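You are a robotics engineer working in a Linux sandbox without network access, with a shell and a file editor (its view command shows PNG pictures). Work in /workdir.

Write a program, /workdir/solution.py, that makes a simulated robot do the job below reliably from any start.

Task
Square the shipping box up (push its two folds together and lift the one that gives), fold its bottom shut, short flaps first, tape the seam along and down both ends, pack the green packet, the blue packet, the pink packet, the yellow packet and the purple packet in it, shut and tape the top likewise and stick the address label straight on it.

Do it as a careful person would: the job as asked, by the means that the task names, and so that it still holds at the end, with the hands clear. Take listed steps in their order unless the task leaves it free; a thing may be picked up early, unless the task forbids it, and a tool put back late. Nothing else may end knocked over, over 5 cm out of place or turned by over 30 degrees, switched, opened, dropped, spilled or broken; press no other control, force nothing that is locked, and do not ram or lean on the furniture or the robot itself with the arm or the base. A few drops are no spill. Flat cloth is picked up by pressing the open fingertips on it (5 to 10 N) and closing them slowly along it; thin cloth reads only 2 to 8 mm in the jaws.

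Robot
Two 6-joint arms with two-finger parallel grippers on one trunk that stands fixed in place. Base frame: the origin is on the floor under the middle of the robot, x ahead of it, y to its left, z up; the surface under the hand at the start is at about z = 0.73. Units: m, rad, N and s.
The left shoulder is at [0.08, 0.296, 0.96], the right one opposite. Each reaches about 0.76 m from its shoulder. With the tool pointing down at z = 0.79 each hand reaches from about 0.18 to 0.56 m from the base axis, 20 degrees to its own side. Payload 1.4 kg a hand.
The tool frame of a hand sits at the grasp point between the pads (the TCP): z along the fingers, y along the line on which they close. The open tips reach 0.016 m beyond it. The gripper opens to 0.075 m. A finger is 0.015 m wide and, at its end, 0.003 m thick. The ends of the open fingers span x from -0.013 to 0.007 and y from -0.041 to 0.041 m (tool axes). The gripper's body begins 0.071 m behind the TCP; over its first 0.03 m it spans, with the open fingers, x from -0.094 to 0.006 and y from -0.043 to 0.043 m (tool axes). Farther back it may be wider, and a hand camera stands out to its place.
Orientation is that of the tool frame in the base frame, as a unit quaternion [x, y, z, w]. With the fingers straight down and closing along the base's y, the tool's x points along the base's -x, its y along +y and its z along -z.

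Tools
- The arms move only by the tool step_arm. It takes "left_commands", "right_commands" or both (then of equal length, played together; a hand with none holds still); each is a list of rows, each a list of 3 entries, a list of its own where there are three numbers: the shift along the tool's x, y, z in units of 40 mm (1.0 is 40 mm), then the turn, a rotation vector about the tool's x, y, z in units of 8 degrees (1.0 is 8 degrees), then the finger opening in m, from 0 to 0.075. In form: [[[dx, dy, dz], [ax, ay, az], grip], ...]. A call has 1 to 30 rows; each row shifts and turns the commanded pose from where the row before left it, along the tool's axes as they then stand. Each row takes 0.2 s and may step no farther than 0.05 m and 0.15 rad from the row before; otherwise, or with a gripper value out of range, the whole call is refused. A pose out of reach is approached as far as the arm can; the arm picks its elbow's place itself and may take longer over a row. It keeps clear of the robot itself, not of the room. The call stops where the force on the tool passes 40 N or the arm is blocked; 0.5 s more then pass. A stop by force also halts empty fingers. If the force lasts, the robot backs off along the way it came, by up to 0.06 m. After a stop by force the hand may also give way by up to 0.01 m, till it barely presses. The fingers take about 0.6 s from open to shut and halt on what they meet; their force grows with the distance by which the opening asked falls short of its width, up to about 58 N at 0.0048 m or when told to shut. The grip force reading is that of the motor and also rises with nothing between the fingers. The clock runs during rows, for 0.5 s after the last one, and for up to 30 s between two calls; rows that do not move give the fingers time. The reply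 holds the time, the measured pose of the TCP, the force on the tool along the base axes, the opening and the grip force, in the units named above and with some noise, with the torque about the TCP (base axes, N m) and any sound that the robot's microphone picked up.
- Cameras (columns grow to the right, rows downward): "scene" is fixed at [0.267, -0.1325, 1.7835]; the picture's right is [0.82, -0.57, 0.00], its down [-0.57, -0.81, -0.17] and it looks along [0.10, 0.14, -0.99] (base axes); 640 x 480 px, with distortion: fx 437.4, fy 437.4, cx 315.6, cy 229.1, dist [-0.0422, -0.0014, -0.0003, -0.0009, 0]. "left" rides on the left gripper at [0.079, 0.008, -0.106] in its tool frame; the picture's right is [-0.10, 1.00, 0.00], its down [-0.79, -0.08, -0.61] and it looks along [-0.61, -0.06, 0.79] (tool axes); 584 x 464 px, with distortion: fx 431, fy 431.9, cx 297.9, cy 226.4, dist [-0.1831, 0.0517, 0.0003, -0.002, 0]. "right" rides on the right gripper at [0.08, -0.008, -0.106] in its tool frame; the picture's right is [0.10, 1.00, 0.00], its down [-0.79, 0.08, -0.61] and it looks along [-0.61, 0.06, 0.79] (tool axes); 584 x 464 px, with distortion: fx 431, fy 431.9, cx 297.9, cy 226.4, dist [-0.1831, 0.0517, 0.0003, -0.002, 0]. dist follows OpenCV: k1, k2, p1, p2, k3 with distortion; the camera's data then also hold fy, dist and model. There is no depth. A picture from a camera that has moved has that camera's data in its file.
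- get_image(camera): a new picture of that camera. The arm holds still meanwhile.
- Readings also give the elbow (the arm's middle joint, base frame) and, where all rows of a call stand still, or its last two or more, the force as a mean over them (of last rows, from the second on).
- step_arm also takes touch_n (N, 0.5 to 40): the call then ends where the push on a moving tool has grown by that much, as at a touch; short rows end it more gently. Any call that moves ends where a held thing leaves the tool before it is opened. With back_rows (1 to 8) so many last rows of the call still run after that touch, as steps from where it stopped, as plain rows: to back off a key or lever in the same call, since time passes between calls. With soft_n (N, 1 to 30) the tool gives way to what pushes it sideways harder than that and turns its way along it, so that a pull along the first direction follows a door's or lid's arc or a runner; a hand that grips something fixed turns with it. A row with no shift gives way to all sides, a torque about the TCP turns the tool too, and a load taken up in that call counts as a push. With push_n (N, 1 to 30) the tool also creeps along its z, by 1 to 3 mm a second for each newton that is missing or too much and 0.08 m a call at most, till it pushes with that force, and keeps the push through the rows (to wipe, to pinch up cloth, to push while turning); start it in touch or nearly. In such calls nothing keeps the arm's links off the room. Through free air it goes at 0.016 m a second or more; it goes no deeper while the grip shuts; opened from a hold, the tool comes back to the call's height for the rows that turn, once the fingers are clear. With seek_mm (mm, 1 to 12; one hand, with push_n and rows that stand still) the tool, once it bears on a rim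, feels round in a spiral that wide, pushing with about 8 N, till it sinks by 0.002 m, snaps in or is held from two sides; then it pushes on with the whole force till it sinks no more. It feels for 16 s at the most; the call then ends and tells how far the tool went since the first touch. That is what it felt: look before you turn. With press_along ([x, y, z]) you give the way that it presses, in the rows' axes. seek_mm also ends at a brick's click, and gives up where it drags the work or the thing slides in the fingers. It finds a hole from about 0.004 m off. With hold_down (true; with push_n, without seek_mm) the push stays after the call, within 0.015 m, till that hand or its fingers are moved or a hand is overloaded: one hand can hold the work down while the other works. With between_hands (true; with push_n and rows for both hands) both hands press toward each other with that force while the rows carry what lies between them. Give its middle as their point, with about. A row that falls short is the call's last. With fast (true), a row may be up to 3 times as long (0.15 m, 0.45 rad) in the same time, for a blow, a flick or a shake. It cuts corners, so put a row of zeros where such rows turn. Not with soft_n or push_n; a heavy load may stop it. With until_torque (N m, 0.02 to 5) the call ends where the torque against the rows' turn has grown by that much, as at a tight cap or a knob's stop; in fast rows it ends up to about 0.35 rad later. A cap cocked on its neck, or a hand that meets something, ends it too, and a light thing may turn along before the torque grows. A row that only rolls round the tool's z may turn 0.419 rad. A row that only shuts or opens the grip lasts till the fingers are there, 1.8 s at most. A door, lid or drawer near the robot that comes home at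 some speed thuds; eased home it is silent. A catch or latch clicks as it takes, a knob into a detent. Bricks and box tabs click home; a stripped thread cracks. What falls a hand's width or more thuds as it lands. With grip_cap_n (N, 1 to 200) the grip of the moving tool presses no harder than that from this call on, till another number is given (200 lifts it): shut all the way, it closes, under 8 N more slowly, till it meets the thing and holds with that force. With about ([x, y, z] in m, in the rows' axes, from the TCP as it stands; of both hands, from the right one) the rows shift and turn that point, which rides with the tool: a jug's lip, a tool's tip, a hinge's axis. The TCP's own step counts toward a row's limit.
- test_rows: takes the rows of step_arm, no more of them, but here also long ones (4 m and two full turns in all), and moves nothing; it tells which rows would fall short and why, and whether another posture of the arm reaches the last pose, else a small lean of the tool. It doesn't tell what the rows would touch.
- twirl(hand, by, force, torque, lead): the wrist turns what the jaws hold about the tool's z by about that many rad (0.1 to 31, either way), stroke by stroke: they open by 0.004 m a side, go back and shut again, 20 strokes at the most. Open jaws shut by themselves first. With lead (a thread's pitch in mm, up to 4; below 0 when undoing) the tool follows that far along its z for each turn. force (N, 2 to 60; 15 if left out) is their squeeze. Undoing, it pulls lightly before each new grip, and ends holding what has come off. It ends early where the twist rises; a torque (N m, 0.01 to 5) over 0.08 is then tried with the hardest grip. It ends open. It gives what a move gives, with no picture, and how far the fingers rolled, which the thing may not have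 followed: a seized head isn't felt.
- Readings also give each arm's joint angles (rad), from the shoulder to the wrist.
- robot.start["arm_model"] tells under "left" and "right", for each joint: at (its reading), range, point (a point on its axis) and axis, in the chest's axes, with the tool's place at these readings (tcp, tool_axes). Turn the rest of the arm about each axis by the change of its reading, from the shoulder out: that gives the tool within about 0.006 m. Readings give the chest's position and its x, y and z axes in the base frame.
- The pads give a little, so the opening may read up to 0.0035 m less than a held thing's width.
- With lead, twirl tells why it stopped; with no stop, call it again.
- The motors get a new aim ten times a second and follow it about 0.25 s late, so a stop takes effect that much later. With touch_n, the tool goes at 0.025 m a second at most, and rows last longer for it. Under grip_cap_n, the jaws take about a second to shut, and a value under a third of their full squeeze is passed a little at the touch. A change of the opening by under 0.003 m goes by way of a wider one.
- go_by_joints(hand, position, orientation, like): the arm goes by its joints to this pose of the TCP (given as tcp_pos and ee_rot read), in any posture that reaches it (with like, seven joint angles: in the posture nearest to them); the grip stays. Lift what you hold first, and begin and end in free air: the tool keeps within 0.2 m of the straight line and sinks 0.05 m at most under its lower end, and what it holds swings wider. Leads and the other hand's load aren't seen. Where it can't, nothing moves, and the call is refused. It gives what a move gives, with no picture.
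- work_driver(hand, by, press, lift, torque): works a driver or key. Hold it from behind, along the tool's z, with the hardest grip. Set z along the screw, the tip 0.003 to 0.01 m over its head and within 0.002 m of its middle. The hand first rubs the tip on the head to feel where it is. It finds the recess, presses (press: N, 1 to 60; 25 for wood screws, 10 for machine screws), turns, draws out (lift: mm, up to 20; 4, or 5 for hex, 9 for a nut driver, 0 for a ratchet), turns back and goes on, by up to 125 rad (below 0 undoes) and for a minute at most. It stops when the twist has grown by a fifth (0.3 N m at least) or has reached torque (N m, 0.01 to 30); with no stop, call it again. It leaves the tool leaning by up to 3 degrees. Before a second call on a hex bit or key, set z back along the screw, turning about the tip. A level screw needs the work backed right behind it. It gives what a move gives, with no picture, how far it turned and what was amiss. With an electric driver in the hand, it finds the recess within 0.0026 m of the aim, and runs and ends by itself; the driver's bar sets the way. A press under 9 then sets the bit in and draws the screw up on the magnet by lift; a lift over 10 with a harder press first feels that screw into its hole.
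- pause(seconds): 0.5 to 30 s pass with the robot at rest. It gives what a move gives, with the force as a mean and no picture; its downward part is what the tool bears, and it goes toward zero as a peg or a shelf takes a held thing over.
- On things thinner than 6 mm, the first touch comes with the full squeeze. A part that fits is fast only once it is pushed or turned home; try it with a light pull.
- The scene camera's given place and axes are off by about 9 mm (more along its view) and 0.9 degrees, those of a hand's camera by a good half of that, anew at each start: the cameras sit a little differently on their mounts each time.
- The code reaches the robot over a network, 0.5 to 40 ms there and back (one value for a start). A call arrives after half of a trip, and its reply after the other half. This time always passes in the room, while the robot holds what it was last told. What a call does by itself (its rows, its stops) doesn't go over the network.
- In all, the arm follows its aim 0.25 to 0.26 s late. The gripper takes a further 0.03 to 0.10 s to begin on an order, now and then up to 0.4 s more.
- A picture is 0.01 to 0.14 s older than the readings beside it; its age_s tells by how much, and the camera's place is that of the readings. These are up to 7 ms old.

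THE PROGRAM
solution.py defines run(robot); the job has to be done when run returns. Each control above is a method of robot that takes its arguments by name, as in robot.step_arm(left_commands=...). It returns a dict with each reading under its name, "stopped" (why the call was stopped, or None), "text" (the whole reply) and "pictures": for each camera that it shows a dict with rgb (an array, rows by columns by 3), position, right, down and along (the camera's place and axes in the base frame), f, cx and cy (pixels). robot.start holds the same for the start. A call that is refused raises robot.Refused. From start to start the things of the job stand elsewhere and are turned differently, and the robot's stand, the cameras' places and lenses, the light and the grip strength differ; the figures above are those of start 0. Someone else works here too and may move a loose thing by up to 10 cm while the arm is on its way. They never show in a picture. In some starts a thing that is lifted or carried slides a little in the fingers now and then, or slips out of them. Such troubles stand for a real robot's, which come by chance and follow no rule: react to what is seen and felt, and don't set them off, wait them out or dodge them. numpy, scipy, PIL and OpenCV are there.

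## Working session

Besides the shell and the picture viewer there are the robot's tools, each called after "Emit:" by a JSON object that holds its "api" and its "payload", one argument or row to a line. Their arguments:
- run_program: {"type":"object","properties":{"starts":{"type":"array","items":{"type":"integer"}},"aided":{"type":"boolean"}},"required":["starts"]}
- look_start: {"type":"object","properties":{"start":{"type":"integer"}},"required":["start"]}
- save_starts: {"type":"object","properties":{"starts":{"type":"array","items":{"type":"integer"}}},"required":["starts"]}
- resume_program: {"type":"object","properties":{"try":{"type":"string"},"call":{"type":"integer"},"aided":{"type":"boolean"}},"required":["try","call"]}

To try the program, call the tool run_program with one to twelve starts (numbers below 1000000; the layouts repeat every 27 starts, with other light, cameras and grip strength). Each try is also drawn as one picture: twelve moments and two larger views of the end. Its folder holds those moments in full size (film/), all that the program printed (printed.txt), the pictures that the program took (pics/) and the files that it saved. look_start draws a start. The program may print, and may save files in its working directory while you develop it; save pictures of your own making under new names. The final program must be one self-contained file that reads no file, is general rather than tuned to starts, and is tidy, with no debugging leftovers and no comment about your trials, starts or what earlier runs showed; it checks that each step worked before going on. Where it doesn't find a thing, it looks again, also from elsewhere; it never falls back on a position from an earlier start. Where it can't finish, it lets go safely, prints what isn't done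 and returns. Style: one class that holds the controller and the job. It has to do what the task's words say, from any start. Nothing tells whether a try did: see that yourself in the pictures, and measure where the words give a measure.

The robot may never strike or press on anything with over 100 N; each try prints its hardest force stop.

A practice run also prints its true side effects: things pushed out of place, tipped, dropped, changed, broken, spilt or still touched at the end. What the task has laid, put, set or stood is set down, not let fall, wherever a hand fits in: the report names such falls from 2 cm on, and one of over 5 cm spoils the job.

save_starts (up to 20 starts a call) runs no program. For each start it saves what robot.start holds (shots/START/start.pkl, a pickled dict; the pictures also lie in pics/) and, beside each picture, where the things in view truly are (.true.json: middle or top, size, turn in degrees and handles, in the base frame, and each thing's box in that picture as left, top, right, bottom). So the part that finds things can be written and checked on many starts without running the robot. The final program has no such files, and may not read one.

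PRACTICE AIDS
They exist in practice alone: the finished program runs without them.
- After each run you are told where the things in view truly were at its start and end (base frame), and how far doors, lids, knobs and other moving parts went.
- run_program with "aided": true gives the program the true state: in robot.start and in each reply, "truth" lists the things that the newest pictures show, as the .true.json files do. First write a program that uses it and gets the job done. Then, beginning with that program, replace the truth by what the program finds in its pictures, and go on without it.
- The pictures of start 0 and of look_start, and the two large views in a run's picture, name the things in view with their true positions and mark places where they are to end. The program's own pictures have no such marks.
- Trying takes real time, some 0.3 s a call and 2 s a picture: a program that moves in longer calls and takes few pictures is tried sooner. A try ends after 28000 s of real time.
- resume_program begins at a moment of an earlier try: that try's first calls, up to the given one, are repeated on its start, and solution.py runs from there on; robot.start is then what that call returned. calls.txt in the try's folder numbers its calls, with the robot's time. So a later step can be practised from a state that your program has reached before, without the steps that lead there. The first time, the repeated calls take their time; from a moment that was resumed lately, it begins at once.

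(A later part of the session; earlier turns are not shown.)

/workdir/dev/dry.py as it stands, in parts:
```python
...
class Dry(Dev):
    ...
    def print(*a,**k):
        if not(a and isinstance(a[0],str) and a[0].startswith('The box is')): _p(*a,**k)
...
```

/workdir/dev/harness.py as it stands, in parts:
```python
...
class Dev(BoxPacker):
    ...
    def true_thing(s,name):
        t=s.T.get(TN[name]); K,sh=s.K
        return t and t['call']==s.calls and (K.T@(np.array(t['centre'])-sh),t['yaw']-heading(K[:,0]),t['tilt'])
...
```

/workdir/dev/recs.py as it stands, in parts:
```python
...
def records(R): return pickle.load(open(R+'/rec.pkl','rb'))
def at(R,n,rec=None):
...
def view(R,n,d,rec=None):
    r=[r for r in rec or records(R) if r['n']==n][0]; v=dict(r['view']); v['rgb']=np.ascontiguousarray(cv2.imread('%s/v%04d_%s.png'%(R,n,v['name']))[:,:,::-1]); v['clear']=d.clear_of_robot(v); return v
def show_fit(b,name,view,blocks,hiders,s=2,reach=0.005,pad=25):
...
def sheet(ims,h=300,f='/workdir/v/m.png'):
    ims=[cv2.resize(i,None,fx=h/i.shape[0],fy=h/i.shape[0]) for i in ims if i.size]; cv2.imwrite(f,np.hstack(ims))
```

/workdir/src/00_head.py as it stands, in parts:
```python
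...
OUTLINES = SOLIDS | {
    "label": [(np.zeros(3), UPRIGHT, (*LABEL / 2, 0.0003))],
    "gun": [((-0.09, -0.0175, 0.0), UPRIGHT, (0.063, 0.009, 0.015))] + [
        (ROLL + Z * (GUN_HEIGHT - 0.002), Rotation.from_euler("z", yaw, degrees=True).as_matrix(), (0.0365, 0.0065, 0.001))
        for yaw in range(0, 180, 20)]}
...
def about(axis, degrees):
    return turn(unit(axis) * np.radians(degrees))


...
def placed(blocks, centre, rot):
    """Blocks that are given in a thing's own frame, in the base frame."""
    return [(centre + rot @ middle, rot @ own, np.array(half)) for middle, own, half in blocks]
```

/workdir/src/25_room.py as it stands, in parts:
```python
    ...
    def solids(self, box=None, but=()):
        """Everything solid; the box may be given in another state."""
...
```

```bash
cd /workdir; cat src/55_flaps.py src/40_box.py
```

```text
    # ---------------------------------------------------------------- flaps

    def fold_tracks(self, pair, onward):
        """States of the box as two facing flaps fold together, and for each hand the point of its flap and the push on it.

        The pushes cancel. They trail the flaps' turn, so that the flap that stands more upright bears the greater moment.
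        """
        angles = np.maximum((0, 0, 14, 30, 48, *onward), self.flap_angle(pair))
        states, reach = [self.with_flaps(pair, angle) for angle in angles], REACH[pair[0]]
        tracks = {hand: [] for hand in HANDS}
        for k, (state, angle) in enumerate(zip(states, angles)):
            for hand in HANDS:
                centre, rot, half = self.upper_flap(state, self.side_for(hand, pair))
                push = rot @ [0, np.interp(angle, [0, 30, 60, 100], [0.1, 0.5, 0.5, 0.0]), -1] * np.interp(angle, *CREASE) * (k > 1)
                tracks[hand].append((centre + rot @ [0, reach - FLAP / 2, 0.003 if k else 0.025], push * 2 * half[0] / reach))
        return states, tracks

    def bend(self, hand, pair):
        """How far a flap is folded, by the place of the fingertips on it."""
        centre, rot, _ = self.upper_flap(self.with_flaps(pair, 0), self.side_for(hand, pair))
        _, up, outward = (self.tips(hand) - centre) @ rot + Y * FLAP / 2
        return np.degrees(np.arctan2(-outward, up))

    def plan_fold(self, hand, pair, states, track, others):
        """A route on which the shut fingertips follow a track on their flap."""
        outward = self.panels(self.box)[self.side_for(hand, pair)][1][:, 2]
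        along = cross(Z, outward)
        angles = np.array([state.flaps[self.upper_end(), pair[0]] for state in states])

        def route(spin, twist, *leans):
            inward, sideways = np.interp(angles, [0, 92, 145], leans[:3]), np.interp(angles, [0, 92, 145], leans[3:])
            return [touch(point, about(outward, sideways[k]) @ about(along, inward[k]) @ axes(-Z, along)
                          @ about(Z, spin + twist * angles[k] / angles[-1]), 0.0, push) for k, (point, push) in enumerate(track)]

        scenes, plans = [self.blocks(state) for state in states], []
        for spin in (165, 90, 150, 0, -90):
            plans.append(self.choose(hand, route, [spin - 45, -40, 40, 10, -15, -45, -45, -30], [spin + 45, 40, 70, 60, 40, 45, 45, 30],
                                     scenes, others, first=[spin, 0, 52, 40, 18, 0, 0, 0], tries=250))
            if plans[-1].score > 0.85:
                break
        return max(plans, key=lambda plan: plan.score)

    def plan_short(self):
        """Routes for both hands; the first keeps to its own side of the box."""
        states, tracks = self.fold_tracks(SHORT, (72, 92, (92 + OVERFOLD) / 2, OVERFOLD))
        middle, frame = self.seam()
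        fence = np.array([(*middle + frame @ [0.016, b, h], 0, 0) for b in np.arange(-0.08, 0.09, 0.02) for h in np.arange(0, 0.2, 0.02)])
        right = self.plan_fold("right", SHORT, states, tracks["right"], [fence] * len(states))
        return dict(right=right, left=self.plan_fold("left", SHORT, states, tracks["left"], [self.body("right", q, 0.0) for q in right.path]))

    def fold_short(self):
        """Fold both short flaps and hold them far down inside till they stay."""
        self.take_stock()
        if self.flap_angle(SHORT) >= 90 or self.flap_angle(LONG) > 25:
            return
        choices = self.bring_box([0.32, 0.04, 68], [0.41, 0.22, 100], (0.36, 0.11, 82), lambda: 1.0, self.plan_short)
        self.approach("box", **choices)
        routes, hold = {hand: choice.route for hand, choice in choices.items()}, 15 if self.flap_angle(SHORT) else 10
        self.move(0.07, **{hand: route[1:] for hand, route in routes.items()})
        bends = [self.bend(hand, SHORT) for hand in HANDS]
        bent = min(bends) > OVERFOLD - 14
        if bent:
            self.state = self.robot.pause(seconds=hold)
        self.box = self.with_flaps(SHORT, 90)._replace(skew=90) if bent else self.with_flaps(SHORT, 0.5 * min(bends))
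        self.move(0.1, **{hand: [way._replace(push=np.zeros(3)) for way in route[-2:3:-1] + route[:1] * (hold > 10)]
                          for hand, route in routes.items()})
        self.check(bent, "the short flaps don't go down")
        self.take_stock()

    def astride(self, point, slant, pitch, push=np.zeros(3), opening=0.0, tilt=0.0):
        """The right hand with its right fingertip on a point and the other, raised by a tilt, toward the far side of the seam."""
        tool = self.seam()[1] @ about(Z, slant) @ about(X, tilt) @ about(Y, 90 + pitch)
        return touch(point + tool[:, 1] * opening / 2, tool, opening, np.r_[push, cross(tool @ [0, -opening / 2, 0.015], push)])

    def plan_long(self):
        """Routes for both hands; the right one ends with its fingers spread on both flaps, clear of the tape's start.

        Fingertips stick on card, so the hand tilts to lift the one that travels as the fingers spread.
        """
        states, tracks = self.fold_tracks(LONG, (68, 90, 90, 90, 90))
        along = self.seam()[1][:, 0]
        shares = [state.flaps[self.upper_end(), LONG[0]] / 90 for state in states]
        openings, tilts = [0.0] * (len(states) - 2) + [SPREAD] * 2, [0] * (len(states) - 3) + [10, 10, 0]

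        def route(shift, slant, pitch, first_slant, first_pitch):
            return [self.astride(point + along * shift, np.interp(share, [0, 1], [first_slant, slant]),
                                 np.interp(share, [0, 1], [first_pitch, pitch]), push * (1 + 0.015 * tilt), opening, tilt)
                    for (point, push), share, opening, tilt in zip(tracks["right"], shares, openings, tilts)]

        right = self.plan_beside(slice(6), route, [0.0, 42, 42, 55, 10], [0.08, 54, 75, 90, 25], [self.blocks(state) for state in states],
                                 first=[0.05, 50, 62, 65, 18], tries=400, cost=np.array([1, 0.003, 0.008, 0, 0]))
        left = self.plan_fold("left", LONG, states, [(point + along * right.values[0], push) for point, push in tracks["left"]],
                              [self.body("right", q, opening) for q, opening in zip(right.path, openings)])
        return dict(right=right, left=left)

    def fold_long(self, choices):
        """Fold both long flaps and leave the right hand holding them. They catch on short flaps that have sprung back."""
        self.approach("box", **choices)
        left, right = choices["left"].route, choices["right"].route
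        self.move(0.06, left=left[1:5], right=right[1:5])
        caught = min(self.bend(hand, LONG) for hand in HANDS) < 25
        if caught or self.flap_angle(LONG) < 40 and min(np.linalg.norm(self.effort(hand)) for hand in HANDS) < 3:
            self.box = self.with_flaps(SHORT, 65)
            self.maybe = [self.with_flaps(LONG, angle) for angle in (16, 33, SPRUNG)]
            self.move(0.08, **{hand: choice.route[1::-1] if caught else Way(self.pose(hand)[0] + Z * 0.06, self.pose(hand)[1])
                               for hand, choice in choices.items()})
            raise Setback("the long flaps catch on the short ones")
        self.box, self.springy = self.with_flaps([*SHORT, *LONG], 90), self.flap_angle(LONG) < 90
        self.move(0.06, left=left[5:7], right=right[5:7])
        self.check(min(self.bend(hand, LONG) for hand in HANDS) > 75, "the long flaps don't shut")
        hold = self.bear_down("right", right[-1], HOLD_PRESS)
        self.move(0.06, right=[Way(*(a + (b - a) * share for a, b in zip(*right[7:9]))) for share in np.minimum(np.arange(8) / 5, 1)] + [hold])
        self.hold_down = hold
        self.back_off("left")

    # ---------------------------------------------------------------- the box's shape

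    @staticmethod
    def panels(box):
        """Blocks of the four walls, the bottom's flaps and the top's. Axes: along the crease, away from it, outward."""
        lean = np.array([-np.cos(np.radians(box.skew)), np.sin(np.radians(box.skew)), 0])
        side = np.array([lean[1], -lean[0], 0])
        along, outward = np.array([lean, -lean, X, -X]), np.array([side, -side, -Y, Y])
        middle = np.array([X * LENGTH, -X * LENGTH, -lean * WIDTH, lean * WIDTH]) / 2 + outward * CARD / 2
        span = np.array([WIDTH, WIDTH, LENGTH, LENGTH]) / 2
        blocks = [(middle[i], np.column_stack([along[i], Z, outward[i]]), (span[i], HALF_HEIGHT[i], CARD / 2)) for i in range(4)]
        for end, up in enumerate((-Z, Z)):
            for i, angle in enumerate(np.radians(box.flaps[end])):
                away, face = up * np.cos(angle) - outward[i] * np.sin(angle), outward[i] * np.cos(angle) + up * np.sin(angle)
                blocks.append((middle[i] + up * HALF_HEIGHT[i] + away * FLAP / 2, np.column_stack([along[i], away, face]),
                               (span[i] - 0.003, FLAP / 2, CARD / 2)))
        return [(box.centre + box.rot @ centre, box.rot @ rot, np.array(half)) for centre, rot, half in blocks]

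    def set_on_table(self, box, lift=0.0):
        """The same box with its lowest corner on the table, or so far above it."""
        lowest = min(centre[2] - np.abs(rot[2]) @ half for centre, rot, half in self.panels(box))
        return box._replace(centre=box.centre + Z * (TABLE + lift - lowest))

    def lying_box(self, x, y, yaw, skew=2):
        """The open box on its front wall, with its bottom toward the robot."""
        return self.set_on_table(Box(np.array([x, y, 0.0]), about(Z, yaw) @ np.column_stack([Y, Z, X]), skew, np.zeros((2, 4))))

    def slid(self, x, y, swing, shares=(0, 0.25, 0.5, 0.75, 1)):
        """States of the box as it slides to a place, swinging round."""
        box = self.box
        return [box._replace(centre=box.centre + ([x, y, box.centre[2]] - box.centre) * share, rot=about(Z, swing * share) @ box.rot)
                for share in shares]

    def side_for(self, hand, pair):
        """Of two facing walls or flaps, the one on that hand's side."""
        return max(pair, key=lambda index: SIDE[hand] * self.panels(self.box)[index][0][1])

    def upper_end(self):
        return int(self.box.rot[2, 2] > 0)

    def upper_flap(self, box, index):
        return self.panels(box)[4 + 4 * self.upper_end() + index]

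    def flap_angle(self, pair):
        return self.box.flaps[self.upper_end(), pair[0]]

    def with_flaps(self, pair, angle):
        """The box with a pair of its upper flaps at an angle."""
        flaps = self.box.flaps.copy()
        flaps[self.upper_end(), pair] = angle
        return self.box._replace(flaps=flaps)

    def seam(self):
        """The middle of the box's upper face, and axes along the seam (away and to the left), across it and up."""
        along = self.box.rot[:, 0] * np.sign(self.box.rot[:, 0] @ [1, 1, 0])
        return self.box.centre + Z * (HALF_HEIGHT[2] + CARD / 2), about(Z, heading(along))

    def inside(self, along, across, height):
        middle, frame = self.seam()
        return np.r_[middle[:2], FLOOR] + frame @ [along, across, height]
```

```bash
cd /workdir; ls -la --time-style=full-iso runs/060_start1*/log.txt | cut -c30-; cat dev/lg.sh; W=230 dev/lg.sh 060 109 262 290
```

```text
43 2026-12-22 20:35:10.889707839 +0000 runs/060_start109/log.txt
65 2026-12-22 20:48:16.149672574 +0000 runs/060_start112/log.txt
43 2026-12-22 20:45:31.905679950 +0000 runs/060_start114/log.txt
17 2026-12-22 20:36:46.441703548 +0000 runs/060_start116/log.txt
38 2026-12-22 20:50:47.189665791 +0000 runs/060_start117/log.txt
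10 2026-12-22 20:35:42.569706416 +0000 runs/060_start118/log.txt
18 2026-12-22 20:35:08.945707926 +0000 runs/060_start119/log.txt
31 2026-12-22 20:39:03.521697392 +0000 runs/060_start120/log.txt
66 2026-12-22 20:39:29.145696241 +0000 runs/060_start125/log.txt
96 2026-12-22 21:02:42.797633654 +0000 runs/060_start128/log.txt
97 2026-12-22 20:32:52.457714056 +0000 runs/060_start130/log.txt
57 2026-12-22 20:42:15.341688777 +0000 runs/060_start132/log.txt
#!/bin/bash
# lg.sh run start from to [grep -v pattern]
awk -v a=$3 -v b=$4 '{n=substr($1,2)+0; if(n>=a&&n<=b)print}' /workdir/runs/$1_start$2/log.txt | grep -v "seen 0.0" | grep -vE "${5:-@@}" | sed -E 's/\[ +/[/g; s/\. / /g; s/\.\]/]/g; s/ +/ /g; s/0\.([0-9]{2,3})/.\1/g' | cut -c1-${W:-210}
#262 steer 675.7 |l [.269 .151 .914] e[-13 -1 0] 2.4d F[2 1 2] g2.6/53 
#262 T box [.343 .092 .784] d[-17 2 1] rot[0 1 -3] skew 92 1 0 1 1
#263 steer 677.0 |l [.275 .149 .914] e[-7 -2 -0] 0.6d F[1 1 3] g39.4/0 
#263 T box [.343 .092 .782] d[-17 2 0] rot[-0 -0 -3] skew 92 1 0 1 1
#264 steer 678.1 |l [.278 .148 .961] e[-4 -3 3] 0.5d F[1 1 2] g39.4/0 
#264 T box [.343 .092 .782] d[-17 2 0] rot[-0 -0 -3] skew 92 1 0 1 1
#265 see box 1 0.0 SURE merit 2.06 seen .35 off [-19 5 0] err [-2 3 -0] rot[0 0 -2] skew 90/92
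#265 see box 1 0.0 no merit .52 seen .40 off [-8 -11 0] err [24 5 -0] rot[0 -0 -58] skew 90/92
#265 see box 1 0.0 no merit .88 seen .35 off [-6 6 0] err [19 13 -0] rot[0 -0 -25] skew 90/92
#266 travel 682.1 |l [.236 .406 1.063] e[-0 0 4] 0.5d F[1 1 -1] g39.4/0 
#267 travel 685.6 |r [.281 -.388 1.079] e[-1 2 -1] 0.3d F[-0 -0 -0] g0.0/38 
#268 see box 1 0.0 SURE merit 2.15 seen 1.00 off [1 -1 0] err [-1 2 -0] rot[-0 -0 -1] skew 90/92
#268 see box 1 0.0 no merit .66 seen 1.00 off [-13 -10 0] err [19 5 -0] rot[-0 0 -58] skew 90/92
#268 see box 1 0.0 no merit .79 seen 1.00 off [-4 -2 0] err [20 5 -0] rot[-0 -0 -22] skew 90/92
#268 T box [.343 .092 .782] d[1 -2 0] rot[0 0 1] skew 92 1 0 1 1
#268 PLACE green left held 0 .48 [2.285 1.612 8 -0 .008 3.895 36.123 11.164 .06 -.025]
#268 PLACE green right held 0 .52 [4.058 -1.79 -1.866 -0 .004 36.662 -3.823 -6.279 .031 -.008]
#268 PLACE green left held 3 .53 [3.684 1.041 1.736 -.001 .005 1.892 40 1.724 -.029 .01 ]
#268 APPROACH grasp green left .99 [2.51 .16 -.11]
#269 travel 700.3 |l [.548 .249 .813] e[0 -2 5] 1.2d F[-2 0 -2] g71.7/0 
#272 see green 2 0.0 no merit 1.41 seen 1.00 off [16 -8 0] err [16 -8 0] -1
#272 see green 2 .01 SURE merit 2.02 seen .96 off [17 -8 0] err [16 -8 0] -1
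#272 see box 1 0.0 SURE merit 2.32 seen .90 off [-1 1 0] err [-2 3 -0] rot[-0 -0 -1] skew 90/92
#273 grasp 704.0 |l [.575 .245 .794] e[16 2 31] 5.4d F[-1 -0 -9] g71.7/1 
#273 T box [.343 .092 .782] d[1 -2 0] rot[0 0 1] skew 92 1 0 1 1
#274 grasp 704.9 |l [.558 .251 .77 ] e[-1 8 8] 3.7d F[-2 -2 -4] g63.9/0 stopped in row 1 (left hand): the force on the tool passed its limit at 40 N (the readings are from after the stop); the commanded pose is now the measured on
#274 T box [.343 .092 .782] d[1 -2 0] rot[0 0 1] skew 92 1 0 1 1
#274 SETBACK stopped in row 1 (left hand): the force on the tool passed its limit at 40 N (the readings are from after the stop); the commanded pose is now the measured one heed_stop < send < fingers < grasp < fetch < pack
#274 RECOVER True False
#275 recover 706.6 |l [.564 .251 .778] e[6 -1 7] 1.6d F[-0 0 -1] g72.2/0 |r [.281 -.389 1.079] e[0 0 0] 0.0d F[0 0 0] g19.9/0 
#275 T box [.343 .092 .782] d[1 -2 0] rot[0 0 1] skew 92 1 0 1 1
#276 back_off 707.8 |l [.562 .251 .808] e[5 -1 18] 2.6d F[-1 1 -3] g72.2/0 
#276 T box [.343 .092 .782] d[1 -2 0] rot[0 0 1] skew 92 1 0 1 1
#277 travel 708.6 |l [.551 .252 .79 ] e[-6 0 -1] 0.8d F[-1 0 2] g72.2/0 stopped (left hand): the force on the tool passed its limit at 40 N (the readings are from after the stop); the commanded pose is now the measured one stopped
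#278 travel 709.4 |r [.281 -.389 1.079] e[0 0 0] 0.0d F[0 0 0] g19.9/0 
#279 travel 710.2 |l [.567 .249 .813] e[10 -3 23] 3.5d F[-1 1 -4] g72.2/0 
#280 travel 713.5 |l [.231 .399 1.063] e[-5 -8 3] 1.5d F[3 2 -4] g72.2/0 
#281 travel 714.3 |r [.284 -.39 1.08 ] e[1 0 0] 0.2d F[0 0 0] g19.9/0 
#282 see box 1 0.0 SURE merit 2.15 seen 1.00 off [-0 -0 0] err [-1 2 0] rot[0 0 -1] skew 90/92
#282 see green 1 0.0 no merit 1.79 seen 1.00 off [-15 9 0] err [-0 -0 0] 0
#282 see green 1 .01 SURE merit 2.27 seen 1.00 off [-16 9 0] err [-1 -0 0] 1
#282 T box [.343 .092 .782] d[1 -2 -0] rot[-0 -0 1] skew 92 1 0 1 1
#282 PLACE green left held 0 .52 [3.075 3.701 -.026 .001 .01 11.677 -1.97 1.994 .06 -.014]
#282 PLACE green right held 0 .54 [3.993 2.75 .065 -.001 .001 35.366 3.812 -5.284 -0 .038]
#282 PLACE green left held 2 .53 [3.316 1.919 .535 .002 .002 -31.836 40 1.859 .013 .017]
#282 APPROACH grasp green left .98 [1.98 1.22 .32]
#283 travel 727.8 |l [.554 .252 .821] e[5 1 13] 2.3d F[-1 0 -3] g72.3/1 
#286 see green 2 0.0 no merit .11 seen 1.00 off [-2 -6 0] err [-3 -4 0] -1
#286 see green 2 .01 SURE merit 1.47 seen .84 off [38 -20 0] err [38 -19 0] -1
#286 see box 1 0.0 SURE merit 2.25 seen .91 off [-2 4 0] err [-3 6 -0] rot[-0 -0 1] skew 90/92
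#286 SETBACK not where it was: green confirm < approach < approach < grasp < fetch < pack
#286 RECOVER True False
#287 recover 731.6 |l [.544 .252 .802] e[-3 0 -6] 0.8d F[-0 -0 2] g74.8/0 |r [.285 -.391 1.081] e[1 -1 -0] 0.4d F[-0 0 0] g27.9/0 
#287 T box [.343 .092 .782] d[3 -6 0] rot[0 0 -1] skew 92 1 0 1 1
#288 back_off 732.7 |l [.563 .249 .833] e[17 -3 5] 4.5d F[-3 1 -1] g74.8/0 
#288 T box [.343 .092 .782] d[3 -6 0] rot[0 0 -1] skew 92 1 0 1 1
#289 travel 735.9 |l [.234 .403 1.062] e[-3 -3 3] 0.4d F[2 1 -3] g74.8/0 
#290 travel 736.6 |r [.282 -.389 1.08 ] e[-0 1 0] 0.3d F[0 -0 -1] g27.9/0 
```

```bash
cd /workdir; grep -E "SETBACK|STEP|APPROACH|PLACE|DRAG" runs/060_start132/log.txt | sed -n '/STEP 5/,$p' | cut -c1-190
```

```text
#209 STEP 5 packing the green packet t=538 cpu=157
#210 APPROACH steer box left 1.00 [0. 0.]
#221 APPROACH steer box left 1.00 [0. 0.]
#231 PLACE green left held 0 0.49 [ 3.326 -0.091  4.802  0.002  0.006 10.73  39.782 10.729  0.039  0.015]
#231 PLACE green right held 0 0.52 [  3.744  -3.312   0.508  -0.002   0.     46.229 -20.29   -9.854  -0.019   0.029]
#231 PLACE green left held -31 0.46 [-0.046  1.482  3.742 -0.     0.008 39.578 37.937 12.    -0.044  0.036]
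#231 APPROACH grasp green left 0.76 [-30.5   17.27  -6.28]
#250 STEP 6 packing the blue packet t=628 cpu=179
#251 PLACE blue left held 0 -0.53 [  9.589  16.032  -4.854   0.      0.004 -17.266  12.426  -3.82    0.041   0.039]
#251 PLACE blue right held 0 0.25 [  3.583 -21.416  -5.844   0.008   0.001  32.771 -20.842  -1.241  -0.06   -0.035]
#251 APPROACH drag blue left 1.19 [  0.     0.   -67.91   7.78  21.5    8.72]
#260 DRAGGED blue [0.649 0.209] [0.523 0.101]
#260 APPROACH drag blue left 1.16 [  0.    -0.   -68.35   2.36   8.71   1.66]
#269 DRAGGED blue [0.523 0.101] [0.503 0.066]
#269 APPROACH drag blue left 1.20 [   0.01   -0.   -165.05  -87.84   19.61   21.58]
#278 DRAGGED blue [0.503 0.066] [0.502 0.036]
#278 APPROACH drag blue left 1.22 [   0.     -0.   -163.17  -90.86   22.72   19.96]
#287 DRAGGED blue [0.502 0.036] [0.504 0.067]
#287 PLACE blue right held 26 0.44 [  4.151 -23.936  -3.805   0.001   0.008  45.991   8.932  -0.946  -0.024   0.014]
#287 APPROACH grasp blue right -0.24 [25.65  8.07 12.  ]
#287 SETBACK there is no room to get at the blue packet approach < approach < grasp < fetch < pack
#291 PLACE blue left held 0 -0.57 [ 9.792 18.266 -0.132  0.001  0.013 16.341 30.607 -3.864  0.05   0.003]
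#291 PLACE blue right held 0 0.39 [  3.99  -22.41    1.257   0.002   0.001  41.382 -31.481  -0.969  -0.004  -0.019]
#291 APPROACH drag blue left 1.20 [  0.01  -0.     9.5  -87.67  19.44  19.51]
#300 DRAGGED blue [0.504 0.067] [0.498 0.037]
#300 APPROACH drag blue left 1.21 [  0.01  -0.    10.31 -91.    21.64  19.54]
#304 SETBACK not where it was: blue confirm < approach < approach < drag < drag < choose_pick < pack
#309 PLACE blue left held 0 -0.49 [10.213 17.627  1.689 -0.001  0.003 12.65   2.824 -3.938  0.007 -0.005]
#309 PLACE blue right held 0 0.40 [  3.806 -23.918   1.339  -0.001   0.004  23.03  -39.955  -1.219  -0.003  -0.036]
#309 APPROACH drag blue left 1.16 [  0.01   0.     6.48 -85.93  20.6   20.66]
#318 DRAGGED blue [0.498 0.037] [0.504 0.063]
#318 APPROACH drag blue left 1.21 [   0.01   -0.   -164.17  -88.1    18.68   18.59]
#327 DRAGGED blue [0.504 0.063] [0.502 0.026]
#327 APPROACH drag blue left 1.24 [  -0.      0.   -158.55  -91.72   19.4    18.97]
#336 DRAGGED blue [0.502 0.026] [0.505 0.057]
#336 APPROACH drag blue left 1.14 [  0.01  -0.   -60.87  14.19   7.27   8.21]
#345 DRAGGED blue [0.505 0.057] [0.5   0.025]
#345 PLACE blue right held 21 0.41 [  3.875 -26.56   -2.601  -0.      0.011  31.79   16.629  -1.053  -0.042   0.04 ]
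#345 APPROACH grasp blue right -0.18 [20.83 18.    2.61]
#345 SETBACK there is no room to get at the blue packet approach < approach < grasp < fetch < pack
#349 PLACE blue left held 0 -0.58 [ 9.867 22.733  8.     0.003  0.003 30.362 29.172 -3.854  0.012  0.03 ]
#349 PLACE blue right held 0 -0.09 [  6.458 -21.82    1.497   0.002   0.002  43.498 -28.596   5.476  -0.06    0.011]
#349 SETBACK there is no way into the box for the blue packet choose_pick < pack
#353 PLACE blue left held 0 -0.55 [ 9.523 15.892  7.217  0.004  0.001 23.524 -4.605 -3.842 -0.041  0.018]
#353 PLACE blue right held 0 0.42 [  4.08  -25.752  -1.065   0.002   0.013  42.626  23.235  -0.566  -0.016  -0.027]
#353 APPROACH drag blue left 1.23 [   0.     -0.   -161.55  -91.97   19.9    18.58]
#362 DRAGGED blue [0.5   0.025] [0.504 0.057]
#362 APPROACH drag blue left 1.21 [  0.01  -0.     9.19 -88.71  15.15  20.22]
#371 DRAGGED blue [0.504 0.057] [0.499 0.027]
#371 APPROACH drag blue left 1.22 [  0.01  -0.     6.44 -91.86  18.93  19.69]
#380 DRAGGED blue [0.499 0.027] [0.506 0.054]
#380 APPROACH drag blue left 1.21 [  0.01  -0.    10.21 -88.9   20.57  20.94]
#384 SETBACK not where it was: blue confirm < approach < approach < drag < drag < choose_pick < pack
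#389 PLACE blue left held 0 -0.57 [ 7.627 25.947  1.377  0.001  0.011 12.784 15.399 -3.378 -0.009 -0.028]
#389 PLACE blue right held 0 0.47 [  4.114 -19.292  -0.37    0.004   0.006  42.156   9.961  -0.143   0.005  -0.006]
#389 APPROACH drag blue left 1.21 [   0.     -0.   -159.56  -88.9    19.01   15.08]
#398 DRAGGED blue [0.506 0.054] [0.501 0.02 ]
#398 APPROACH drag blue left 1.24 [  -0.     -0.   -162.02  -90.54   20.81   18.47]
#407 DRAGGED blue [0.501 0.02 ] [0.504 0.052]
#407 APPROACH drag blue left 1.17 [   0.     -0.   -126.24  -56.07    0.     19.05]
#416 DRAGGED blue [0.504 0.052] [0.531 0.027]
#416 APPROACH drag blue left 1.20 [  0.    -0.     9.65 -90.08  24.77  21.54]
#425 DRAGGED blue [0.531 0.027] [0.509 0.046]
#425 PLACE blue right held 18 0.40 [  4.106 -25.32   -6.42    0.002   0.013  31.48    6.274  -0.861  -0.031  -0.04 ]
#425 APPROACH grasp blue right -0.18 [18.25 -2.44 10.65]
#425 SETBACK there is no room to get at the blue packet approach < approach < grasp < fetch < pack
#429 PLACE blue left held 0 -0.57 [11.621 20.427 -7.992  0.003  0.006 -3.535  4.572 -4.284  0.003 -0.03 ]
#429 PLACE blue right held 0 0.40 [  4.071 -24.099  -1.916   0.007   0.005  42.714  37.677  -0.331   0.001  -0.034]
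#429 APPROACH drag blue left 1.18 [  0.     0.   -87.   -12.35   1.65  17.01]
#438 DRAGGED blue [0.509 0.046] [0.543 0.032]
#438 APPROACH drag blue left 1.23 [ -0.    -0.    11.08 -85.35  25.23  18.24]
#447 DRAGGED blue [0.543 0.032] [0.514 0.044]
#447 APPROACH drag blue left 1.21 [  0.    -0.    11.31 -89.1   21.5   18.97]
#456 DRAGGED blue [0.514 0.044] [0.51  0.072]
#456 APPROACH drag blue left 1.19 [  0.01   0.     5.6  -86.46  19.71  19.88]
#465 DRAGGED blue [0.51  0.072] [0.505 0.042]
#465 PLACE blue right held 20 0.44 [  4.135 -24.258  -5.972   0.002   0.005   7.264 -29.568  -0.855  -0.058  -0.014]
#465 APPROACH grasp blue right -0.13 [19.74  2.16  5.81]
#465 SETBACK there is no room to get at the blue packet approach < approach < grasp < fetch < pack
#468 STEP 7 putting the gun back t=1186 cpu=400
#469 APPROACH take_gun gun left 1.00 [20.]
#485 STEP 8 clearing the hands t=1216 cpu=409
```

```bash
cd /workdir; cat src/35_see.py; cat dev/recs.py; ls runs/060_start109/v02[78]*
```

```text
    # ---------------------------------------------------------------- finding outlines

    @staticmethod
    def sample(image, pixels):
        pixels = pixels.astype(np.float32)
        return cv2.remap(image, pixels[..., 0], pixels[..., 1], cv2.INTER_LINEAR)

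    def plan(self, view, image, height):
        """An image of a view as it falls on a level plane."""
        return self.sample(image, self.project(view, np.stack(np.broadcast_arrays(PLAN_X[:, None], PLAN_Y, height), -1)))

    @staticmethod
    def colours(view):
        """For each pixel the logarithms of red and of blue over green, and of blue."""
        if "colours" not in view:
            logs = np.log(cv2.GaussianBlur(view["rgb"].astype(np.float32), (0, 0), 0.7) + 5)
            view["colours"] = np.dstack([logs[..., ::2] - logs[..., 1:2], logs[..., 2]])
        return view["colours"]

    def table_grey(self, views):
        """The commonest greyish colour on the table in a camera's views."""
        middle = (np.abs(PLAN_X - 0.5) < 0.22)[:, None] & (np.abs(PLAN_Y - 0.17) < 0.42)
        seen = np.vstack([self.plan(view, self.colours(view), TABLE)[middle & (self.plan(view, view["clear"], TABLE) == 255)]
                          for view in views])
        grey = np.array([0.05, -0.02])
        for radius in (0.15, 0.1, 0.06, 0.04):
            grey = np.median(seen[np.linalg.norm(seen[:, :2] - grey[:2], axis=1) < radius], 0)
        return grey.astype(np.float32)

    def likeness(self, view, name):
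        """How much each pixel looks like a thing, from 0 to 1."""
        colours = self.colours(view) - self.grey[view["name"]]
        if name == "label":
            return np.clip(0.35 + colours[..., 2] / 0.8, 0, 1)
        size = np.hypot(*HUES[name])
        u, v = np.float32(HUES[name] / size)
        along, off = colours[..., 0] * u + colours[..., 1] * v, np.abs(colours[..., 0] * v - colours[..., 1] * u)
        return np.float32(np.clip(1.5 * along / size - 0.5, 0, 1) * np.clip(2 - off / (0.02 + 0.17 * np.abs(along)), 0, 1))

    @staticmethod
    def cover(view, blocks, height):
        """The cells of a plan that blocks cover in a view."""
        cells, eye = np.zeros((len(PLAN_X), len(PLAN_Y)), np.uint8), view["place"]
        for centre, rot, half in blocks:
            corners = centre + (CORNERS * half) @ rot.T - eye
            flat = eye + corners * (height - eye[2]) / np.minimum(corners[:, 2:], -0.01)
            polygon = np.round((flat[:, 1::-1] - [PLAN_Y[0], PLAN_X[0]]) / CELL * 8).astype(np.int32)
            cv2.fillConvexPoly(cells, cv2.convexHull(polygon), 1, shift=3)
        return cells

    def in_sight(self, view, hiders, height):
        """The cells of a plan that neither the robot nor anything higher hides."""
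        higher = [block for block in hiders if block[0][2] + np.abs(block[1][2]) @ block[2] > height + 0.01]
        return np.float32((self.plan(view, view["clear"], height) == 255) & (self.cover(view, higher, height) == 0))

    def search(self, name, view, shape, guess, turns, reach, hiders):
        """Where near a guess (x, y, yaw) a shape best covers the thing's colour: the score, the share in sight and the place."""
        height = np.mean([centre[2] for centre, _, _ in shape(*guess)])
        known = self.in_sight(view, hiders, height)
        seen = self.plan(view, self.likeness(view, name), height) * known
        for turns, reach, doubt in ((turns, reach + CELL, 0.0), (np.arange(-9, 10, 3), 0.03, 0.004))[:1 + bool(reach)]:
            found = []
            near = (np.hypot(PLAN_X[:, None] - guess[0], PLAN_Y - guess[1]) <= reach).astype(np.uint8)
            row, column = int((guess[0] - PLAN_X[0]) / CELL), int((guess[1] - PLAN_Y[0]) / CELL)
            for turned in turns:
                inside = self.cover(view, shape(guess[0], guess[1], guess[2] + turned), height)
                ring = cv2.dilate(inside, np.ones((7, 7), np.uint8)) - inside
                ring[row, column] |= 1 - inside[row, column]
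                left, top, width, depth = cv2.boundingRect(inside + ring)
                window = np.s_[top:top + depth, left:left + width]
                total = partial(cv2.filter2D, ddepth=-1, anchor=(column - left, row - top), borderType=cv2.BORDER_CONSTANT)
                scores = total(seen - 0.35 * known, kernel=np.float32(inside[window])) - total(seen, kernel=np.float32(ring[window]))
                _, score, _, (k, i) = cv2.minMaxLoc(scores, near)
                found.append((score / (0.65 * inside.sum() + 1) - doubt * abs(turned),
                              (guess[0] + (i - row) * CELL, guess[1] + (k - column) * CELL, guess[2] + turned)))
            score, guess = max(found)
        inside = self.cover(view, shape(*guess), height)
        return score, (known * inside).sum() / max(inside.sum(), 1), np.array(guess)

    @staticmethod
    def first_hit(eye, points, blocks):
        """How far along the way from the eye to each point the nearest block begins; infinite where there is none."""
        centres, rots, halves = blocks
        start, way = (eye - centres)[:, None] @ rots, (points - eye) @ rots + 1e-12
        ends = np.array([(sign * halves[:, None] - start) / way for sign in (1, -1)])
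        enter, leave = ends.min(0).max(-1), ends.max(0).min(-1)
        return np.where((enter < leave) & (leave > 0), enter, np.inf).min(0)

    @staticmethod
    def edge_points(blocks, spacing=0.007):
        """Points along the edges of blocks, and the edges' directions."""
        points, directions = [], []
        for centre, rot, half in blocks:
            for axis in range(3):
                count = int(2 * half[axis] / spacing + 0.5)
                shares = np.eye(3)[axis] * ((2 * np.arange(count) + 1) / max(count, 1))[:, None]
                points.append(centre + ((CORNERS[CORNERS[:, axis] < 0, None] + shares) * half).reshape(-1, 3) @ rot.T)
                directions.append(np.tile(rot[:, axis], (4 * count, 1)))
        return np.vstack(points), np.vstack(directions)

    def find_edges(self, name, view, points, directions, blocks, hiders, reach):
        """Of the points on the outline in a view: their indices, the outward directions, and how far out the true edge lies."""
        eye, sides = view["place"], cross(directions, points - view["place"])
        sides /= np.linalg.norm(sides, axis=1)[:, None]
        covered = [np.isfinite(self.first_hit(eye, points + sides * offset, blocks)) for offset in (-0.0002, 0.0002)]
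        sides *= np.where(covered[0], 1, -1)[:, None]
        index = np.flatnonzero(covered[0] != covered[1])
        step = np.linalg.norm(points.mean(0) - eye) / self.lens[view["name"]][0][0, 0] / 2
        offsets = step * np.arange(-int(reach / step) - 7, int(reach / step) + 8)
        if len(index):
            index = index[np.isinf(self.first_hit(eye, points[index] + sides[index] * 0.004, blocks))]
        if len(index):
            index = index[(self.first_hit(eye, points[index], hiders) > 0.99) & (
                self.sample(view["clear"], self.project(view, points[index, None] + sides[index, None] * offsets[::4, None])) == 255).all(1)]
        if not len(index):
            return index, sides[index], np.zeros(0), np.zeros(0)
        pixels = self.project(view, points[index, None] + sides[index, None] * offsets[:, None])
        sums = np.cumsum(self.sample(self.likeness(view, name), pixels), 1)
        within = (sums[:, 5:-5] - sums[:, :-10]) / 5
        drop = np.maximum(within - (sums[:, 10:] - sums[:, 5:-5]) / 5, 0)
        rgb = self.sample(view["rgb"].astype(np.float32), pixels)
        slope = np.linalg.norm(rgb[:, 7:-3] - rgb[:, 4:-6], axis=2)
        merit = (drop + 0.1 * within) * slope * np.exp(-0.5 * (offsets[5:-5] / reach) ** 2)
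        best, rows = np.clip(merit.argmax(1), 1, merit.shape[1] - 2), np.arange(len(index))
        before, peak, after = (slope[rows, best + k] for k in (-1, 0, 1))
        nudge = np.clip((after - before) / np.maximum(2 * (2 * peak - before - after), 1e-3), -1, 1)
        weights = np.maximum(np.clip(4 * drop[rows, best] - 0.6, 0, 1), 0.5 * within[rows, best] * (peak > 25))
        return index, sides[index], offsets[best + 5] + step * (0.5 + nudge), weights

    def fit(self, name, views, shape, guess, spread, hiders):
        """Adjust the values of a shape till its outline lies on the thing's edges. Returns them and the share that does."""
        values, spread = np.array(guess, float), np.array(spread, float)
        for reach in (0.016, 0.011, 0.007, 0.005, 0.004):
            blocks = shape(*values)
            points, directions = self.edge_points(blocks)
            moves = np.stack([self.edge_points(shape(*values + step))[0] - points for step in np.diag(spread) / 100], -1) * 100
            index, sides, offsets, weights = (np.concatenate(part) for part in zip(
                *[self.find_edges(name, view, points, directions, stack(blocks), stack(hiders), reach) for view in views]))
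            jac, step = np.einsum("ni,nik->nk", sides, moves[index]), np.zeros(len(values))
            for scale in np.array([1.0, 0.6, 0.4, 0.3, 0.3]) * reach:
                trust = weights / (1 + ((offsets - jac @ step) / scale) ** 2) ** 2 / 0.003 ** 2
                step = np.linalg.solve(jac.T * trust @ jac + np.eye(len(step)), jac.T * trust @ offsets + (guess - values) / spread)
            values = values + step * spread
        return values, (weights * (np.abs(offsets - jac @ step) < 0.0025)).sum() / max(len(index), 20)
import sys,glob,pickle,os
os.environ['OMP_NUM_THREADS']=os.environ['OPENBLAS_NUM_THREADS']='1'
exec(compile(''.join(open(f).read() for f in sorted(glob.glob('/workdir/src/*.py')))+open('/workdir/dev/harness.py').read(),'sol','exec'))
DRY=True
class Stub:
    Refused=ValueError
    start=pickle.load(open('/workdir/shots/0/start.pkl','rb'))
def records(R): return pickle.load(open(R+'/rec.pkl','rb'))
def at(R,n,rec=None):
    "a Dev as it stood after call n of a run"
    rec=[r for r in rec or records(R) if r['n']<=n]; cwd=os.getcwd(); os.chdir('/tmp'); d=Dev(Stub()); os.chdir(cwd); d.out=sys.stdout
    S=pickle.load(open(R+'/ck_end.pkl','rb')); S.update(rec[-1]['snap'])
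    d.__dict__.update({k:unplain(v) for k,v in S.items() if k not in d.SKIP}); d.state=[x for x in rec if 'left_tcp_pos' in x['reply']][-1]['reply']
    d.cargo={h:np.zeros((0,5)) for h in HANDS}
    if d.holding['left']=='gun': d.hold_gun(*d.gun_hold)
    for r in rec[-3:]: d.calls=r['n']; d.see(r['reply'])
    return d
def view(R,n,d,rec=None):
    r=[r for r in rec or records(R) if r['n']==n][0]; v=dict(r['view']); v['rgb']=np.ascontiguousarray(cv2.imread('%s/v%04d_%s.png'%(R,n,v['name']))[:,:,::-1]); v['clear']=d.clear_of_robot(v); return v
def show_fit(b,name,view,blocks,hiders,s=2,reach=0.005,pad=25):
    pts,dirs=b.edge_points(blocks); i,sd,off,w=b.find_edges(name,view,pts,dirs,stack(blocks),stack(hiders),reach)
    im=(255*(view['rgb']/255)**0.7).astype('u1'); im[view['clear']==0]//=2; im=cv2.resize(im,None,fx=s,fy=s,interpolation=cv2.INTER_CUBIC)
    for p,q,ww in zip(b.project(view,pts[i]),b.project(view,pts[i]+sd*off[:,None]),w):
        cv2.circle(im,tuple(((p+.5)*s).astype(int)),1,(0,0,255),-1); cv2.circle(im,tuple(((q+.5)*s).astype(int)),2,(255,int(255*ww),0),-1)
    P=b.project(view,pts); P=P[(P>-90).all(1)]
    if len(P):
        lo=np.maximum((P.min(0)-pad)*s,0).astype(int); hi=((P.max(0)+pad)*s).astype(int); im=im[lo[1]:hi[1],lo[0]:hi[0]]
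    return im[:,:,::-1]
def sheet(ims,h=300,f='/workdir/v/m.png'):
    ims=[cv2.resize(i,None,fx=h/i.shape[0],fy=h/i.shape[0]) for i in ims if i.size]; cv2.imwrite(f,np.hstack(ims))
runs/060_start109/v0270_scene.png
runs/060_start109/v0272_left.png
runs/060_start109/v0282_scene.png
runs/060_start109/v0284_scene.png
runs/060_start109/v0286_left.png
```

```bash
cd /workdir; cat > /tmp/t1.py <<'EOF'
exec(open('/workdir/dev/recs.py').read())
R='/workdir/runs/060_start109'; rec=records(R); ims=[]
for n in (272,286):
    d=at(R,n,rec); v=view(R,n,d,rec)
    t=d.true_thing('green'); print(t, d.pose('left')[0])
    pose=(t[0],about(Z,t[1]))
    ims.append(show_fit(d,'green',v,placed(OUTLINES['green'],*pose),d.solids(but=['green']),s=1,pad=400))
    print([ (r['n'],r['name'],r['reply'].get('clock')) for r in rec if n-4<r['n']<=n])
    print([r['reply']['left_joint angles'] for r in rec if n-4<r['n']<=n and 'left_joint angles' in r['reply']])
    print(rec[n-1]['reply']['text'][:600])
sheet(ims,464)
EOF
python3 /tmp/t1.py; sed -n '/def look/,/def project/p' src/30_calib.py
```

```text
(array([0.549, 0.25 , 0.746]), np.float64(125.48589324218665), 0) [0.544 0.249 0.81 ]
[(269, 'step_arm', 700.3), (270, 'get_image', None), (271, 'pause', 701.4), (272, 'get_image', None)]
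[[0.216, 1.15, 0.0, 0.688, 1.147, 1.52, -0.785], [0.216, 1.159, 0.0, 0.684, 1.164, 1.518, -0.785]]
taken
(array([0.55 , 0.249, 0.746]), np.float64(126.48589324218665), 0) [0.547 0.251 0.808]
[(283, 'step_arm', 727.8), (284, 'get_image', None), (285, 'pause', 728.9), (286, 'get_image', None)]
[[0.211, 1.162, 0.0, 0.635, 1.169, 1.536, -0.763], [0.213, 1.196, 0.0, 0.621, 1.189, 1.531, -0.764]]
taken
    def look(self, name):
        """A new picture, with the calibrated place of its camera. A hand first comes to rest."""
        if name in HANDS:
            self.state = self.robot.pause(seconds=0.5)
        place, rot = self.camera_pose(name)
        view = dict(name=name, rgb=np.ascontiguousarray(self.robot.get_image(camera=name)["pictures"][name]["rgb"]),
                    place=place, rot=rot, q=None if name == "scene" else self.joints(name))
        return dict(view, clear=self.clear_of_robot(view))

    def project(self, view, points):
```

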